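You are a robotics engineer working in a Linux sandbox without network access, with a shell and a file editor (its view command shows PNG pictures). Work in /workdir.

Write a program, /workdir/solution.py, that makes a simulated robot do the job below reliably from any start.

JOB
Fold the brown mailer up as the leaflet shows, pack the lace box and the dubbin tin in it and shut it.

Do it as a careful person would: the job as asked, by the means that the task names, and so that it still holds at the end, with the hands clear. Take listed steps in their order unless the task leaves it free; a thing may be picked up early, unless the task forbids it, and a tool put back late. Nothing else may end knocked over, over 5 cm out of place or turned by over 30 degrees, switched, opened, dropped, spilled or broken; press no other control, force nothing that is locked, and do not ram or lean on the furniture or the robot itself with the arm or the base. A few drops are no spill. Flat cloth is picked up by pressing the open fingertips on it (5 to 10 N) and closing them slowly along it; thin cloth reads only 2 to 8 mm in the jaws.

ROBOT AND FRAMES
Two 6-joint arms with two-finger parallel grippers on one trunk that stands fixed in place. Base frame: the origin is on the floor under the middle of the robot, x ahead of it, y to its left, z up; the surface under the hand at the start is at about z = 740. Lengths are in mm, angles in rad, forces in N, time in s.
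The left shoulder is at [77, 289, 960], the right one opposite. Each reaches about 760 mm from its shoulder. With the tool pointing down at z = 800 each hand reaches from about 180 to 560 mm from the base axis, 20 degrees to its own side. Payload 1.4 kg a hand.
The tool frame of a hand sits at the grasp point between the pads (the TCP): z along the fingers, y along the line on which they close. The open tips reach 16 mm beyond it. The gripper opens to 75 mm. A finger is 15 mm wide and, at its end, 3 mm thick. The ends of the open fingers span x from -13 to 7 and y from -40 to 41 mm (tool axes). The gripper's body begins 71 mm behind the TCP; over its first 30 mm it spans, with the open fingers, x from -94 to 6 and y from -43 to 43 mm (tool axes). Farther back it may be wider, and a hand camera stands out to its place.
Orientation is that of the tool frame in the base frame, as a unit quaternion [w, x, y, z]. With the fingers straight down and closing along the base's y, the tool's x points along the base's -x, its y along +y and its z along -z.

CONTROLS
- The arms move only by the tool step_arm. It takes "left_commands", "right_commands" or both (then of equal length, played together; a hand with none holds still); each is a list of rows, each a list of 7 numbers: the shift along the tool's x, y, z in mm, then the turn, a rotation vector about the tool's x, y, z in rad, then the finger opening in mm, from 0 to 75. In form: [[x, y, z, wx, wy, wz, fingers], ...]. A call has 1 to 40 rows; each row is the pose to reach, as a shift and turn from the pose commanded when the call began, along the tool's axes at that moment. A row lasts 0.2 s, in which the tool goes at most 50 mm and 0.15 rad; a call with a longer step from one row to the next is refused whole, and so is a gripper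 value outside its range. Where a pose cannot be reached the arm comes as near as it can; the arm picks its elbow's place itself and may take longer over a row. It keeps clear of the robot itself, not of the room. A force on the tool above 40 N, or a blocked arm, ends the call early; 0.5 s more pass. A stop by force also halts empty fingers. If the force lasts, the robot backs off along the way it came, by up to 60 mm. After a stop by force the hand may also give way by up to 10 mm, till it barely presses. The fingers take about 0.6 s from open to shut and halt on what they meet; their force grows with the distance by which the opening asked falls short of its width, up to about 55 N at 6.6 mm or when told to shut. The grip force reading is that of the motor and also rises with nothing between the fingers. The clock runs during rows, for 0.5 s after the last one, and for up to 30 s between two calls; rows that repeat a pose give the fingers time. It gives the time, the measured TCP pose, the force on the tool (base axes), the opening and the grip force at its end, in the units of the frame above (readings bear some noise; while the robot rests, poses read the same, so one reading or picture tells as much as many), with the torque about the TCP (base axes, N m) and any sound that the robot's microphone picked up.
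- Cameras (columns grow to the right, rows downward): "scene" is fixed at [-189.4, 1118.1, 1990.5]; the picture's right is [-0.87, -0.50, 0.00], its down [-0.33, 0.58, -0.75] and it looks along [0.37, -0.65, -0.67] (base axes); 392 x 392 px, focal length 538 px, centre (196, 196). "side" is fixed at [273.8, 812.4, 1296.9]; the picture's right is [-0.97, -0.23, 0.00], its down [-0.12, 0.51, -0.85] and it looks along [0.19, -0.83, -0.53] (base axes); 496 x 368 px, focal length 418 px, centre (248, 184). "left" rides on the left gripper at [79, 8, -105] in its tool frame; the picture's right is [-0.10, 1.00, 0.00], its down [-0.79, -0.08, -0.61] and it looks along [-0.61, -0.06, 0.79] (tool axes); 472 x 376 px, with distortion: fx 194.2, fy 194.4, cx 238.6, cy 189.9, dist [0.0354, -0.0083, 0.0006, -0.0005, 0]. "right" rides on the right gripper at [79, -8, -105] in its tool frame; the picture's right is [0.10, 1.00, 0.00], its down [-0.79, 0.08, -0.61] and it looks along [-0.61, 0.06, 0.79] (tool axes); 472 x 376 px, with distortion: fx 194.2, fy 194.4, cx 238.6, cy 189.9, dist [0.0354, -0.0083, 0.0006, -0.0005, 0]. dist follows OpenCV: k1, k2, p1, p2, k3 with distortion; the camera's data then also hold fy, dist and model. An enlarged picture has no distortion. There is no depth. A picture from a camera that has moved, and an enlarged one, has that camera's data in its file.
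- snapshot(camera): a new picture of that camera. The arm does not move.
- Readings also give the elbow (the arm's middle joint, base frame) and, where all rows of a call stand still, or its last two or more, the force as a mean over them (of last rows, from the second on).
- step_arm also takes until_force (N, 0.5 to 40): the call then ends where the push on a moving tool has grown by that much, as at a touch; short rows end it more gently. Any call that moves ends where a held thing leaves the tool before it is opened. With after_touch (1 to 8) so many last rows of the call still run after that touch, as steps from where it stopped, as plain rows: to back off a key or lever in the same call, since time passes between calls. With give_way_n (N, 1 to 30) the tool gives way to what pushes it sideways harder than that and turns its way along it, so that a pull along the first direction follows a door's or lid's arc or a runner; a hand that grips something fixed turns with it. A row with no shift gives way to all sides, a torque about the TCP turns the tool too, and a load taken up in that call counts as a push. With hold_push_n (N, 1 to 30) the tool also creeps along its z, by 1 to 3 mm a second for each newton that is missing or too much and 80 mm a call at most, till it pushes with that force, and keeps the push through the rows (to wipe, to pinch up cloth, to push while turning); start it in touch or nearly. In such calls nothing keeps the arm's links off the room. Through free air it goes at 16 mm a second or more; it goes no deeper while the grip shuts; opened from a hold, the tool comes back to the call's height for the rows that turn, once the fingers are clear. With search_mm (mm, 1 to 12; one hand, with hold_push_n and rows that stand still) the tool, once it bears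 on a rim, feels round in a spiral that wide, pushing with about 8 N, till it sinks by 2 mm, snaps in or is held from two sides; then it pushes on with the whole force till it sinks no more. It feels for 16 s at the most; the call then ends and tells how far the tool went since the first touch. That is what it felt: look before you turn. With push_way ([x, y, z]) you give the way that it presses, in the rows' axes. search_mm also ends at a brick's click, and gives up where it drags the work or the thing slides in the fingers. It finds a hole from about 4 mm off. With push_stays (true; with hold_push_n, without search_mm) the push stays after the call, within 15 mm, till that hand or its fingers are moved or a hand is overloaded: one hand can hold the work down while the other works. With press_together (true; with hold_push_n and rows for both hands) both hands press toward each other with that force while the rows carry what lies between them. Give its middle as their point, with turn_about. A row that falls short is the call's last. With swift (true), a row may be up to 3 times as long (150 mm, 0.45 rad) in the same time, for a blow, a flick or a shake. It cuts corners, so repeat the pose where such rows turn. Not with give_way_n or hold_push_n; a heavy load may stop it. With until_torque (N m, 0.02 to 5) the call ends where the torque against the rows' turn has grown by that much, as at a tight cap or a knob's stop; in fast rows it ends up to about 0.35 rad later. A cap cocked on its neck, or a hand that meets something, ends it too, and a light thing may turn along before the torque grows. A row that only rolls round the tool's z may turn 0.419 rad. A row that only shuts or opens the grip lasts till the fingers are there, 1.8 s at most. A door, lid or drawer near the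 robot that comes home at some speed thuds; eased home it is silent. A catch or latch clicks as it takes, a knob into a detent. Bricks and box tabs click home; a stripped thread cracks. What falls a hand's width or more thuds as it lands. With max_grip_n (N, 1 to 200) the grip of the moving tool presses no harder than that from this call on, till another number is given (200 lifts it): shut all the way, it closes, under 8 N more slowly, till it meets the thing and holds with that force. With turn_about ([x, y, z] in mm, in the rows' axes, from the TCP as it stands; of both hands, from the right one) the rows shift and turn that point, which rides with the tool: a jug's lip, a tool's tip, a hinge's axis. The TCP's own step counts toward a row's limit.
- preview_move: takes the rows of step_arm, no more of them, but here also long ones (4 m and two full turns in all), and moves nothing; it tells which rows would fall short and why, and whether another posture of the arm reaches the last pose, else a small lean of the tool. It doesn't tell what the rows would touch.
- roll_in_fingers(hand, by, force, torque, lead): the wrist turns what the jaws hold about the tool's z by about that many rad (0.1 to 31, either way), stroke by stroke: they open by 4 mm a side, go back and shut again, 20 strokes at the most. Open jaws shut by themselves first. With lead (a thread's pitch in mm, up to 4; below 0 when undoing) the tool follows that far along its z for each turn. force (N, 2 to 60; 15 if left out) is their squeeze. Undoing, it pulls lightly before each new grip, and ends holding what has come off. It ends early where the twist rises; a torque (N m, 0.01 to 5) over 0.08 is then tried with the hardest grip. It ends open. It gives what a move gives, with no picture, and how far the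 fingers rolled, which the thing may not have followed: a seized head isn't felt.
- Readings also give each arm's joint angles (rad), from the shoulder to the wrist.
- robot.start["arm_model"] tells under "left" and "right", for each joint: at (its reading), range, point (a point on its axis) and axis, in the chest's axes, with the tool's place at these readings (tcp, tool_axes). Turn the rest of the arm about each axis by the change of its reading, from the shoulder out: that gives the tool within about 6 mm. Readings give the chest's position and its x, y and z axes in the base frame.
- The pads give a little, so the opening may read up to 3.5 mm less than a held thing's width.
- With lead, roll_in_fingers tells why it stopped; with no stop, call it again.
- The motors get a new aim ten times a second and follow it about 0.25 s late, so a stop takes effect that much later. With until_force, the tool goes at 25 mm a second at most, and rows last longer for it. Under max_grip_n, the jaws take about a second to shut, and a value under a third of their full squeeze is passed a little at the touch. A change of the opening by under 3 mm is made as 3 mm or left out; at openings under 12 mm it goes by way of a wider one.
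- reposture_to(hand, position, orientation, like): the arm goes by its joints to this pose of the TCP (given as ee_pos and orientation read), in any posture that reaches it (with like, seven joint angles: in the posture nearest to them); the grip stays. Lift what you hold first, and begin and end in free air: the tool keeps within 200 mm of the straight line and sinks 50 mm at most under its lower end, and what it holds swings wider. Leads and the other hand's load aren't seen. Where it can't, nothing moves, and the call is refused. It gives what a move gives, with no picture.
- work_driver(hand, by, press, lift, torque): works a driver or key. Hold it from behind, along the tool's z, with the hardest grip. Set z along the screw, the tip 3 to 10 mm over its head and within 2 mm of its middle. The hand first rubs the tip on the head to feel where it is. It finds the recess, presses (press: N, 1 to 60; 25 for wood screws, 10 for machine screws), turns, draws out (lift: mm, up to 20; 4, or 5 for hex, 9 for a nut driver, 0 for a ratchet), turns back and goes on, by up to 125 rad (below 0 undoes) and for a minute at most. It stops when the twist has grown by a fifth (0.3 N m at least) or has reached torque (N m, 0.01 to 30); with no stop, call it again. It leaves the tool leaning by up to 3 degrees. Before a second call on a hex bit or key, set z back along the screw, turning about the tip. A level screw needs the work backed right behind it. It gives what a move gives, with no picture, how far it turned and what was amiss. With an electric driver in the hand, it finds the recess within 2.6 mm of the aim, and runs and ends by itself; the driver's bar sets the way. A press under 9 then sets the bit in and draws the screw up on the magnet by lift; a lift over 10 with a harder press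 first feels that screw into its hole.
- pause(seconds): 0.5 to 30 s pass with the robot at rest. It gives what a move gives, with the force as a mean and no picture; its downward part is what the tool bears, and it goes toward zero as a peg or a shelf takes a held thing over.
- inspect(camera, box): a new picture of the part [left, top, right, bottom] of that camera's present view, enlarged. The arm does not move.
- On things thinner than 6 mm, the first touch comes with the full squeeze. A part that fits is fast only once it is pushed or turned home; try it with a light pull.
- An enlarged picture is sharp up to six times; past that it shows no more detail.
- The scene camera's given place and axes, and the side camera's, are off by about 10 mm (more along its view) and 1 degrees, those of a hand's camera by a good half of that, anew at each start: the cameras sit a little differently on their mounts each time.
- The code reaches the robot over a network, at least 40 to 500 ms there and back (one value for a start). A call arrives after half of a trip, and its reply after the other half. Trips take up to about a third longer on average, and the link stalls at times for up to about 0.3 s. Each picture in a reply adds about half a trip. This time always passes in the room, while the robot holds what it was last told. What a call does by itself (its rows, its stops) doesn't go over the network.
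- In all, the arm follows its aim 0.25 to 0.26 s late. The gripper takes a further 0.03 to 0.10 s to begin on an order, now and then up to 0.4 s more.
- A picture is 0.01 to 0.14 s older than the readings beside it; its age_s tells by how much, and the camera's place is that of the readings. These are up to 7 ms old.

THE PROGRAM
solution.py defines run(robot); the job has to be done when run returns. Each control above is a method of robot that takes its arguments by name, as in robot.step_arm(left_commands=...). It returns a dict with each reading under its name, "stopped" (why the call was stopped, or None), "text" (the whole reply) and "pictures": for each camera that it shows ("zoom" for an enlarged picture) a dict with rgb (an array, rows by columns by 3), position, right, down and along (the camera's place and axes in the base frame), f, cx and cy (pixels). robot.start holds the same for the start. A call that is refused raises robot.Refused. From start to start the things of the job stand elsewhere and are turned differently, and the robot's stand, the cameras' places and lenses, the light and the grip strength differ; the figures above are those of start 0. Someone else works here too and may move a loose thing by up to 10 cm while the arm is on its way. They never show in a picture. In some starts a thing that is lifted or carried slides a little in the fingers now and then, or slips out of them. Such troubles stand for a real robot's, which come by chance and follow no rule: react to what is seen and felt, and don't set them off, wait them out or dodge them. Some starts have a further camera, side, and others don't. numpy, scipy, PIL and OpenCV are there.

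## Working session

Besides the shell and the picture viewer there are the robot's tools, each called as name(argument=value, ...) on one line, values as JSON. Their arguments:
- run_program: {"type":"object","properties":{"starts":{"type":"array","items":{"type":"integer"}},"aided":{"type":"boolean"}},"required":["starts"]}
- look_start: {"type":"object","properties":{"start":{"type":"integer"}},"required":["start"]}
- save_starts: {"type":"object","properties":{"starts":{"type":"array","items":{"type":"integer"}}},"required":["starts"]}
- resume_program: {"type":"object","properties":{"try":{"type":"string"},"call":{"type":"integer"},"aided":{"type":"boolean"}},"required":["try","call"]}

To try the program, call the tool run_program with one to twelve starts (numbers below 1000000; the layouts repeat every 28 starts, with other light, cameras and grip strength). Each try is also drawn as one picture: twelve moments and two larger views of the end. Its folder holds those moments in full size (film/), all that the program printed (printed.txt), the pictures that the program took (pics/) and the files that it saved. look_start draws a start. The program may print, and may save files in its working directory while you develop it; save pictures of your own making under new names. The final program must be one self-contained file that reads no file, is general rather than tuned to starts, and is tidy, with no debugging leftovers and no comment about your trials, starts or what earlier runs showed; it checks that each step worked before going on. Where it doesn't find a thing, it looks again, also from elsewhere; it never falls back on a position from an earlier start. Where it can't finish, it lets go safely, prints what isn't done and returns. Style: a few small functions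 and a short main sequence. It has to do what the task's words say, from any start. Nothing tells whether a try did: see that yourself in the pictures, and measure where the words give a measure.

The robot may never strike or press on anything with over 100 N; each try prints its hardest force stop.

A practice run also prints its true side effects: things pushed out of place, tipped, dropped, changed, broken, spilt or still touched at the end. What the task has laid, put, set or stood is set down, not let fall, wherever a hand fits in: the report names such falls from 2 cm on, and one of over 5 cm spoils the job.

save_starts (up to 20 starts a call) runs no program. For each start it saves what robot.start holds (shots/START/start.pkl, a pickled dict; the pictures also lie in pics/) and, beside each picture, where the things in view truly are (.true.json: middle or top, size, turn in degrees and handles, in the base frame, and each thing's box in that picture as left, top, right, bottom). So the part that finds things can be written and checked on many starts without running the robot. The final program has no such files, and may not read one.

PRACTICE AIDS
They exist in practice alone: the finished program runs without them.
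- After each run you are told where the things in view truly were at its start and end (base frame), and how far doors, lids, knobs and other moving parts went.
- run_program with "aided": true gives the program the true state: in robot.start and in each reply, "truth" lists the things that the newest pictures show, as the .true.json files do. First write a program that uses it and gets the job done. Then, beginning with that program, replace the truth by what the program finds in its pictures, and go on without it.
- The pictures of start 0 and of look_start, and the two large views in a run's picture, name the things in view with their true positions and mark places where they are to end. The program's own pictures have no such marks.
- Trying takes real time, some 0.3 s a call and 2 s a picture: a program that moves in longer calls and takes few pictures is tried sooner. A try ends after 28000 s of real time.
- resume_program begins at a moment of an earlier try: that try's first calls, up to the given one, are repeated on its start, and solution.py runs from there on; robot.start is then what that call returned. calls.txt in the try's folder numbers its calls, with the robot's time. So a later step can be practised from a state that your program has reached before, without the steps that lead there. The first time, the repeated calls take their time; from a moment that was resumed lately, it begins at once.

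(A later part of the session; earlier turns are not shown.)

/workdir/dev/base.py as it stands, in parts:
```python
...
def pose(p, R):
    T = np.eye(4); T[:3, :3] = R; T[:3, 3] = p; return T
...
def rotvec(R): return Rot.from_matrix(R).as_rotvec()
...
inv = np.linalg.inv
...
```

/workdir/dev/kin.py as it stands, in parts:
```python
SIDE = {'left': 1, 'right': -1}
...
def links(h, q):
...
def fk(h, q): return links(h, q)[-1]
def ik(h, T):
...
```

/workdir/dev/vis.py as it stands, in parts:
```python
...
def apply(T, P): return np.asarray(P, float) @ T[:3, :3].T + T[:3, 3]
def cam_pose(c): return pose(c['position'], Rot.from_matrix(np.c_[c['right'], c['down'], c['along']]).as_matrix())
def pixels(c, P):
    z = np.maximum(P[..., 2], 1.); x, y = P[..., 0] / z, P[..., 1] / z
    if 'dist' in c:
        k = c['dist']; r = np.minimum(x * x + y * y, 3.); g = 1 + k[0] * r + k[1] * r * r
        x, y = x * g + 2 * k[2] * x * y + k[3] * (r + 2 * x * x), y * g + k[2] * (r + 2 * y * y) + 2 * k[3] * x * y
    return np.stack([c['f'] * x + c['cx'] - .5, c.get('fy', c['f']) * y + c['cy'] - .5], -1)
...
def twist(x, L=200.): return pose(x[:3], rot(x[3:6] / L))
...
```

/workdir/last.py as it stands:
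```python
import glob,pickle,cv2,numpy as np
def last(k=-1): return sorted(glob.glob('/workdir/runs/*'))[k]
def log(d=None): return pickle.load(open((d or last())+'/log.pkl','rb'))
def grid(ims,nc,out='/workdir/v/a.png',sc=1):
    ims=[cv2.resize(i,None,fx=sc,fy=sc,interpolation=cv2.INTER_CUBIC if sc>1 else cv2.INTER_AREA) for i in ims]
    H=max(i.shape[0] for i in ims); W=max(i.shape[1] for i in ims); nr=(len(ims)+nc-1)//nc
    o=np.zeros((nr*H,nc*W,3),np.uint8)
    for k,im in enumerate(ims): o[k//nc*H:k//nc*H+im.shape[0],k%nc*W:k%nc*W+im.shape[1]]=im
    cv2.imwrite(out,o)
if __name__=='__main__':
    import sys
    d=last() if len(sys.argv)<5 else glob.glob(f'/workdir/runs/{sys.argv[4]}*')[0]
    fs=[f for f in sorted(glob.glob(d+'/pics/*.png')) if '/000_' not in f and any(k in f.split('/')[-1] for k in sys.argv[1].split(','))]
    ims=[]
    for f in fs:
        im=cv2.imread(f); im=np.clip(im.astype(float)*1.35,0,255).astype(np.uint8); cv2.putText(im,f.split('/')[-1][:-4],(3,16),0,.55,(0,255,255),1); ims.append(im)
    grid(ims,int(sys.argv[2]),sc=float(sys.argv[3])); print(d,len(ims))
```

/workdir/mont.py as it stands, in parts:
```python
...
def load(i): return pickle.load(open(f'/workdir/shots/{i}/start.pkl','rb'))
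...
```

View /workdir/v/a.png

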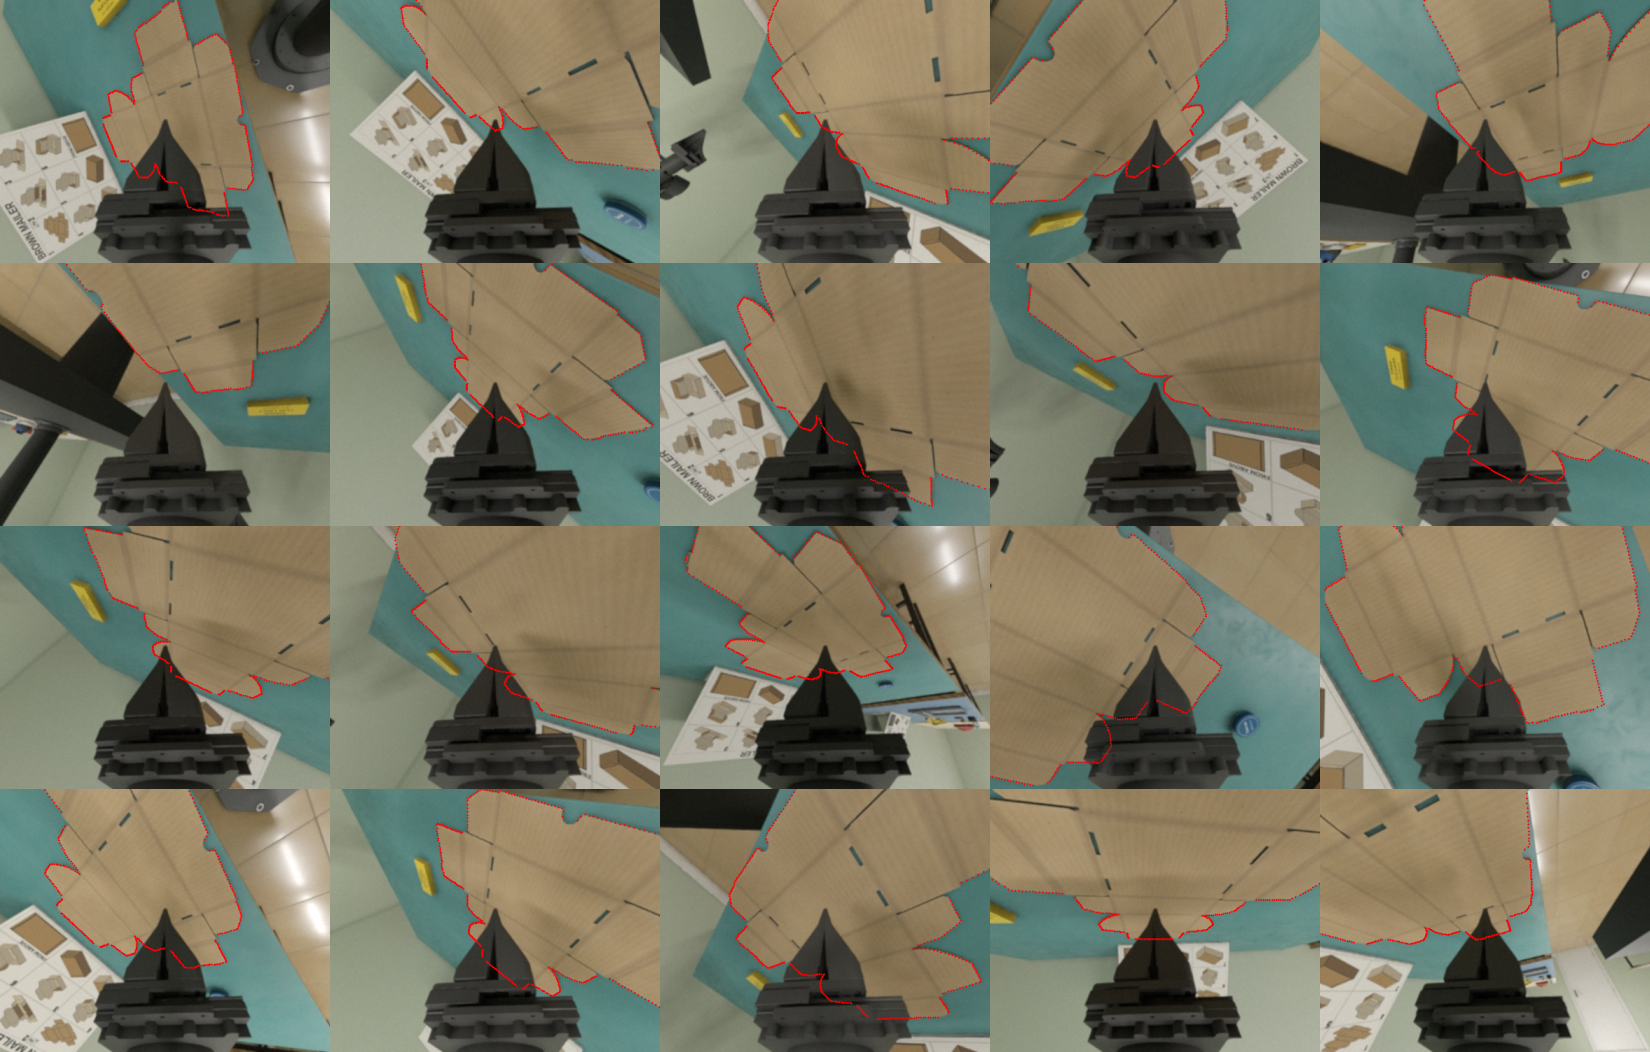

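```bash
cd /workdir; cat > t.py <<'E'
for f in 'base kin blank vis'.split(): exec(open(f'dev/{f}.py').read())
np.set_printoptions(precision=2)
AX=lambda h:[(0,[0,0,-SIDE[h]]),(1,[0,1,0]),(2,[0,1,0]),(3,[0,1,0]),(4,[-SIDE[h],0,0]),(5,[0,0,-SIDE[h]])]
MASS=[(1,[0,0,132],1.47),(2,[-54,0,121],.98),(3,[-54,0,58],.47),(4,[0,0,5],.4),(5,[0,0,60],.75)]
def grav(h,q):
    L=links(h,q); t=np.zeros(6)
    for j,a in AX(h):
        ax=L[j][:3,:3]@a
        for k,p,m in MASS:
            if k>=j: t[j]+=ax@np.cross(apply(L[k],p)-L[j][:3,3],[0,0,-9.81*m])/1000
    return t
for st in (41,2):
  M,D=pickle.load(open(f'cal{st}.pkl','rb'))
  for h in SIDE:
    d=[x for x in D if x[0]==h and x[7].std()<.7]
    mt=np.mean([x[8] for x in d],0); mt=pose(mt[:3,3],Rot.from_matrix(mt[:3,:3]).as_matrix())
    for src in ('q','cam'):
      Q=[x[1] if src=='q' else ik(h,cam_pose(x[2])@inv(mt))[0] for x in d]
      G=[grav(h,q) for q in Q]
      for name,w in [('off',[1,0,0,0]),('sag',[1,1,0,0]),('sag+play',[1,1,1,0]),('all',[1,1,1,1])]:
        if src=='q' and name!='sag': continue
        def cam(x,i): return fk(h,Q[i]+(x[:6]+w[1]*x[12:18]*G[i]+w[2]*x[18:24]*np.tanh(G[i]/.05)+w[3]*x[24:30]*(Q[i]-np.mean(Q,0)))*np.pi/180)@mt@twist(x[6:12],57.3)
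        def f(x): return np.concatenate([((pixels(e[2],apply(inv(cam(x,i))@M,e[4]))-e[5])*e[6]).sum(1) for i,e in enumerate(d)]+[x*.3])
        r=least_squares(f,np.zeros(30),loss='soft_l1',f_scale=.5); x=r.x
        E=np.array([apply(cam(x,i),apply(inv(mt),[0,0,16]))-apply(M@inv(e[3]),apply(inv(mt),[0,0,16])) for i,e in enumerate(d)])
        print(st,h,src,name,len(d),'rms',r.fun.std().round(3),'tip',E.std(0),'off',x[:6],'mnt',x[6:12],'sag',x[13:18],'play',x[19:24],'lin',x[24:] if w[3] else '')
print(G[0],G[1])
E
time python3 t.py
```

```text
41 left q sag 22 rms 1.253 tip [1.03 1.61 1.  ] off [-0.51  0.37 -1.8   1.09  0.62 -0.55] mnt [ 0.54 -2.97  0.91  0.04  0.01 -0.91] sag [0.01 0.16 0.83 0.47 0.  ] play [0. 0. 0. 0. 0.] lin 
41 left cam off 22 rms 2.033 tip [1.45 1.91 1.35] off [-0.41  0.72 -0.65  0.78  0.73 -0.33] mnt [ 0.43 -0.42 -0.67  0.34  0.15 -0.79] sag [0. 0. 0. 0. 0.] play [0. 0. 0. 0. 0.] lin 
41 left cam sag 22 rms 1.303 tip [1.23 1.76 0.98] off [-0.62  0.59 -2.1   1.21  0.67 -0.57] mnt [ 0.5  -3.68  0.87  0.11 -0.06 -0.87] sag [-0.01  0.19  0.73  0.37  0.  ] play [0. 0. 0. 0. 0.] lin 
41 left cam sag+play 22 rms 1.216 tip [1.15 1.75 1.05] off [-0.64  0.32 -1.03  1.12  0.6  -0.68] mnt [ 0.57 -3.68  0.75  0.1  -0.   -0.9 ] sag [-0.01  0.17  0.53 -0.45  0.  ] play [ 0.32 -1.03  0.26  0.14  0.  ] lin 
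41 left cam all 22 rms 0.889 tip [0.9  1.24 0.92] off [-0.44 -1.77  0.47  0.37  0.07 -0.44] mnt [ 0.44 -1.76 -1.38  0.    0.06 -0.84] sag [ 0.54 -0.44  1.65  8.41 -0.  ] play [-1.76  0.47  0.1   0.25  0.  ] lin [-0.86 -4.61 -0.06  1.18  3.86 -0.05]
41 right q sag 22 rms 0.899 tip [0.93 1.43 0.96] off [ 0.05 -1.75  1.18 -1.79 -0.71 -1.81] mnt [ 0.17 -2.98 10.48 -0.36  1.3  -1.7 ] sag [ 0.1  -0.03  0.6   1.29  0.  ] play [0. 0. 0. 0. 0.] lin 
41 right cam off 22 rms 0.958 tip [1.15 1.05 1.03] off [ 0.09  0.25  0.17 -1.24 -0.58 -1.7 ] mnt [ 0.19 -2.33  8.25 -0.49  1.33 -1.72] sag [0. 0. 0. 0. 0.] play [0. 0. 0. 0. 0.] lin 
41 right cam sag 22 rms 0.795 tip [0.83 1.12 0.95] off [ 0.06 -1.58  0.74 -1.72 -0.6  -1.85] mnt [ 0.16 -3.1  10.74 -0.34  1.3  -1.6 ] sag [0.09 0.04 0.53 0.88 0.  ] play [0. 0. 0. 0. 0.] lin 
41 right cam sag+play 22 rms 0.769 tip [0.83 1.1  0.95] off [ 0.09 -0.7   0.36 -1.83 -0.55 -1.89] mnt [ 0.13 -3.02 10.43 -0.37  1.28 -1.54] sag [0.08 0.04 0.41 0.35 0.  ] play [-0.7   0.36  0.13  0.1   0.  ] lin 
41 right cam all 22 rms 0.711 tip [0.74 0.95 0.88] off [ 0.13 -2.18  1.19 -1.81 -0.55 -2.08] mnt [ 0.06 -3.43 12.62 -0.2   1.2  -1.29] sag [ 0.3  -0.19  0.42  2.37  0.  ] play [-2.18  1.19  0.16  0.01 -0.  ] lin [ 0.38 -1.7  -0.32 -0.36  0.53 -0.04]
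2 left q sag 22 rms 1.393 tip [0.95 1.69 0.94] off [ 0.45  0.57 -1.06  0.64  2.92  2.4 ] mnt [-1.61  1.08  1.34  0.23 -0.79  1.22] sag [-0.02  0.08  0.52 -0.52  0.  ] play [0. 0. 0. 0. 0.] lin 
2 left cam off 22 rms 1.463 tip [1.25 1.7  1.13] off [ 0.71  0.36 -0.47  0.99  2.95  2.37] mnt [-1.38  2.84  2.19  0.32 -0.6   1.  ] sag [0. 0. 0. 0. 0.] play [0. 0. 0. 0. 0.] lin 
2 left cam sag 22 rms 1.247 tip [0.86 1.62 0.91] off [ 0.57  0.45 -0.73  0.65  2.89  2.42] mnt [-1.53  1.42  2.21  0.18 -0.72  1.16] sag [-0.01  0.04  0.53 -0.57  0.  ] play [0. 0. 0. 0. 0.] lin 
2 left cam sag+play 22 rms 1.236 tip [0.92 1.6  0.92] off [ 0.58  0.21 -0.36  0.77  2.93  2.42] mnt [-1.52  1.46  2.25  0.22 -0.73  1.14] sag [-0.01  0.03  0.58 -1.12  0.  ] play [ 0.21 -0.36 -0.15  0.13  0.  ] lin 
2 left cam all 22 rms 0.915 tip [0.62 1.01 1.18] off [ 0.65 -1.56  0.01  1.13  2.19  2.4 ] mnt [-1.51  0.82  1.64 -0.   -0.71  1.08] sag [ 0.44 -0.21  0.72 10.42 -0.  ] play [-1.55  0.01 -0.1   0.2  -0.  ] lin [-0.73 -3.19  0.32  0.29  4.62  0.01]
2 right q sag 22 rms 0.935 tip [0.8  1.1  0.99] off [ 0.1  -0.29 -0.35  0.23  1.49  3.13] mnt [ 0.87 -7.77  0.06 -0.12  0.14 -0.1 ] sag [0.04 0.07 0.65 0.47 0.  ] play [0. 0. 0. 0. 0.] lin 
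2 right cam off 22 rms 0.985 tip [1.08 1.03 0.97] off [0.11 0.42 0.01 0.46 1.45 2.99] mnt [ 0.82 -7.37 -1.23 -0.13  0.1   0.03] sag [0. 0. 0. 0. 0.] play [0. 0. 0. 0. 0.] lin 
2 right cam sag 22 rms 0.896 tip [0.72 1.03 1.  ] off [ 0.1  -0.64 -0.29  0.29  1.44  3.06] mnt [ 0.79 -8.56  1.03 -0.09  0.11 -0.03] sag [0.06 0.07 0.69 0.6  0.  ] play [0. 0. 0. 0. 0.] lin 
2 right cam sag+play 22 rms 0.892 tip [0.74 1.05 1.02] off [ 0.11 -0.33 -0.16  0.24  1.44  3.03] mnt [ 0.77 -8.61  1.07 -0.1   0.1   0.  ] sag [0.06 0.07 0.7  0.33 0.  ] play [-0.33 -0.16  0.06  0.07  0.  ] lin 
2 right cam all 22 rms 0.815 tip [0.8  0.81 0.86] off [ 0.14 -1.76  0.46  0.35  1.52  3.14] mnt [ 0.85 -8.23  0.6  -0.11  0.16 -0.07] sag [ 0.34 -0.17  0.56 -0.64  0.  ] play [-1.76  0.46  0.11  0.06 -0.  ] lin [-0.47 -2.31 -0.27 -0.33 -0.56  0.02]
[ 0.    6.79  5.87  1.2  -0.01 -0.  ] [ 0.   13.27  5.83  0.81 -0.19  0.  ]
real	0m40.500s
user	1m7.925s
sys	0m0.295s
```

```bash
cd /workdir; python3 - <<'E'
s=open('t.py').read()
s=s[:s.index('for st in')]+'''
from last import log
for st in (41,2):
  M,D=pickle.load(open(f'cal{st}.pkl','rb'))
  for h in SIDE:
    d=[x for x in D if x[0]==h]
    mt=np.mean([x[8] for x in d],0); mt=pose(mt[:3,3],Rot.from_matrix(mt[:3,:3]).as_matrix())
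    Q=np.array([x[1] for x in d]); G=[grav(h,q) for q in Q]; S=np.sign(np.diff(Q,axis=0,prepend=Q[:1]))
    def cam(x,i): return fk(h,Q[i]+(x[:6]+x[12:18]*G[i]+x[18:24]*S[i])*np.pi/180)@mt@twist(x[6:12],57.3)
    def f(x): return np.concatenate([((pixels(e[2],apply(inv(cam(x,i))@M@twist(x[24:30]*[1,1,0,0,0,1]),e[4]))-e[5])*e[6]).sum(1) for i,e in enumerate(d)]+[x*.3])
    r=least_squares(f,np.zeros(30),loss='soft_l1',f_scale=.5); x=r.x; M2=M@twist(x[24:30]*[1,1,0,0,0,1])
    E=np.array([apply(cam(x,i),apply(inv(mt),[0,0,16]))-apply(M2@inv(e[3]),apply(inv(mt),[0,0,16])) for i,e in enumerate(d)])
    print(st,h,'rms',r.fun.std().round(3),'tip',E.std(0),'off',x[:6],'mnt',x[6:12],'sag',x[13:18],'play',x[18:24],x[24:30])
    if h=='left' and st==41:
      for i,e in enumerate(d): print(Q[i],np.degrees(ik(h,M2@inv(e[3])@inv(mt@twist(x[6:12],57.3)))[0]-Q[i]),S[i].astype(int),G[i][3:5])
'''
open('t2.py','w').write(s)
E
OMP_NUM_THREADS=1 python3 t2.py
```

```text
41 left rms 0.858 tip [0.77 0.99 0.74] off [-0.28 -0.31  0.41  0.55  0.47 -0.25] mnt [ 0.42 -1.94 -1.66 -0.18  0.15 -1.01] sag [ 0.03 -0.02  0.71  1.2  -0.  ] play [-0.12 -0.1  -0.07  0.02 -0.02 -0.01] [-0.08 -6.28  0.    0.    0.    1.31]
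[ 0.48 -0.12  2.42  0.3   1.31  1.69] [-0.32 -0.05  0.63  0.83  0.69 -0.17] [0 0 0 0 0 0] [1.02 0.1 ]
[ 0.09  0.21  2.52 -0.34  1.33  0.95] [ 0.3  -0.52  0.11  1.9   1.11  0.42] [-1  1  1 -1  1 -1] [1.24 0.08]
[ 0.2   0.76  1.41  1.03  0.87 -0.39] [ 0.2  -0.16  0.3   0.37  1.31  0.65] [ 1  1 -1  1 -1 -1] [0.15 0.3 ]
[0.8  0.36 2.   0.61 2.16 0.13] [ 0.18  1.   -0.79  2.08  0.83  0.76] [ 1 -1  1 -1  1  1] [ 0.48 -0.25]
[ 0.23  0.23  2.17  0.7   1.37 -1.79] [ 0.74 -0.86  1.23 -0.01  1.32  1.18] [-1 -1  1  1 -1 -1] [0.32 0.09]
[ 0.68  0.72  1.33  1.24  1.17 -1.38] [ 0.53 -0.3   0.88 -0.24  1.54  0.89] [ 1  1 -1  1 -1  1] [0.03 0.18]
[0.04 0.02 2.47 0.16 1.   0.58] [ 0.06  0.   -0.08  1.47  0.79 -0.02] [-1 -1  1 -1 -1  1] [0.92 0.22]
[ 0.35  0.35  2.48 -0.34  1.46  1.5 ] [-0.63 -0.07  0.5   0.88  0.28 -0.3 ] [ 1  1  1 -1  1  1] [1.15 0.04]
[ 0.41  0.69  1.68  0.31  1.08 -0.09] [-0.23 -0.07  0.02  1.84  1.24 -0.16] [ 1  1 -1  1 -1 -1] [0.89 0.2 ]
[0.46 0.56 1.64 0.82 1.19 0.71] [-0.18  0.34  0.04  1.07  0.96  0.03] [ 1 -1 -1  1  1  1] [0.42 0.17]
[0.46 0.23 2.18 0.16 1.3  0.62] [-0.27  0.19 -0.05  1.59  0.52 -0.45] [ 0 -1  1 -1  1 -1] [1.04 0.11]
[ 0.4   0.62  1.8   0.45  1.07 -0.04] [ 0.22  0.15 -0.16  1.34  1.32  0.11] [-1  1 -1  1 -1 -1] [0.64 0.22]
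[0.94 0.44 1.74 0.97 1.96 1.78] [-0.18  0.29  0.24  0.88  0.44  0.25] [ 1 -1 -1  1  1  1] [ 0.23 -0.18]
[0.15 0.87 1.35 1.31 1.47 0.72] [ 0.06 -0.41  0.88 -0.11  0.9   0.55] [-1  1 -1  1 -1 -1] [-0.37  0.04]
[-0.05  0.87  1.43  0.98  1.07  1.05] [-0.13 -0.13  0.47  0.51  0.7   0.13] [-1 -1  1 -1 -1  1] [0.05 0.22]
[0.33 0.04 2.33 0.48 1.44 1.28] [-0.12 -0.09  0.25  1.    0.62  0.15] [ 1 -1  1 -1  1  1] [0.69 0.06]
[0.26 0.31 2.13 0.4  1.   0.54] [0.18 0.1  0.05 1.14 1.03 0.14] [-1  1 -1 -1 -1 -1] [0.69 0.24]
[ 0.36  0.82  1.38  1.13  1.33 -0.4 ] [-0.02  0.07  0.18  0.48  1.05  0.53] [ 1  1 -1  1  1 -1] [-0.05  0.11]
[0.7  0.39 2.04 0.33 1.91 0.72] [-0.08  0.51 -0.45  1.85  0.69  0.28] [ 1 -1  1 -1  1  1] [ 0.81 -0.14]
[0.69 0.54 1.68 1.16 1.89 1.93] [ 0.   -0.02  0.02  0.72  0.27  0.38] [-1  1 -1  1 -1  1] [-0.12 -0.14]
[0.97 0.74 1.38 1.36 2.06 1.79] [-0.09  0.38  0.04  0.72  0.43  0.47] [ 1  1 -1  1  1 -1] [-0.27 -0.2 ]
[ 0.57 -0.15  2.4   0.28  1.69  1.25] [0.28 0.03 0.08 1.34 0.78 0.14] [-1 -1  1 -1 -1 -1] [ 1.11 -0.04]
41 right rms 0.721 tip [0.75 0.68 0.94] off [ 0.12 -0.46 -0.07 -1.47 -0.64 -2.29] mnt [ 0.06 -0.93  9.18 -0.26  1.24 -1.54] sag [0.06 0.04 0.34 0.44 0.  ] play [-0.12 -0.06 -0.04 -0.03 -0.13 -0.  ] [-1.2   1.61  0.    0.    0.    1.55]
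2 left rms 0.823 tip [0.66 0.8  0.87] off [ 0.78 -1.27  0.89  0.16  2.71  2.52] mnt [-1.61  1.52 -1.09 -0.16 -0.68  1.12] sag [0.08 0.1  0.31 0.52 0.  ] play [-0.14 -0.11 -0.05  0.   -0.05 -0.04] [-0.88 -9.89  0.    0.    0.    0.26]
2 right rms 0.744 tip [0.81 0.78 0.89] off [ 0.11 -0.19 -0.16  0.3   1.46  3.46] mnt [ 0.91 -7.26 -1.03 -0.13  0.17 -0.12] sag [0.03 0.08 0.32 0.62 0.  ] play [-0.11 -0.02 -0.02 -0.1  -0.1   0.05] [ 0.41 -1.01  0.    0.    0.   -1.39]
```

```bash
cd /workdir; cat > t.py <<'E'
for f in 'base kin blank vis'.split(): exec(open(f'dev/{f}.py').read())
from last import *
np.set_printoptions(precision=2)
mn={(41,'left'):[0.42,-1.94,-1.66,-0.18,0.15,-1.01],(41,'right'):[0.06,-0.93,9.18,-0.26,1.24,-1.54],(2,'left'):[-1.61,1.52,-1.09,-0.16,-0.68,1.12],(2,'right'):[0.91,-7.26,-1.03,-0.13,0.17,-0.12]}
ims=[]
for st in (41,2):
  M,D=pickle.load(open(f'cal{st}.pkl','rb')); L=log(f'runs/006_start{st}')
  for h in SIDE:
    mt=np.mean([x[8] for x in D if x[0]==h],0); mt=pose(mt[:3,3],Rot.from_matrix(mt[:3,:3]).as_matrix()); print(h,mt[:3,3],rotvec(mt[:3,:3])*100); mt=mt@twist(np.array(mn[st,h]),57.3)
    cs=[e['r']['pictures'][h] for e in L if e['tag']=='snap' and h in e['r']['pictures']]; c=cs[0]
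    closed=np.median([c['rgb'] for c in cs],0).astype(np.uint8); op=cv2.imread(f'runs/006_start{st}/pics/000_{h}.png')
    ys,zs=np.meshgrid(np.arange(-70,70,.2),np.arange(25,-60,-.2)); u=pixels(c,apply(inv(mt),np.stack([0*ys+6,ys,zs],-1))).astype(np.float32)
    for im in (closed[:,:,::-1],op):
        o=cv2.remap(np.ascontiguousarray(im),u[...,0],u[...,1],cv2.INTER_CUBIC); o=np.clip(o*1.8,0,255).astype(np.uint8)
        for y in range(-70,70,5):
            for z in range(-60,25,5): cv2.circle(o,((y+70)*5,(25-z)*5),1,(0,0,255) if y%20==0 or z%20==0 else (255,255,255),-1)
        ims.append(o)
grid(ims,2,sc=1)
E
python3 t.py
```

```text
left [  79.85    7.76 -104.67] [-49.49 -54.78 160.27]
right [  79.41   -7.31 -103.99] [-53.27 -48.41 141.71]
left [  78.57    7.64 -104.39] [-49.76 -54.66 160.03]
right [  79.41   -8.15 -104.31] [-53.39 -48.31 141.41]
```

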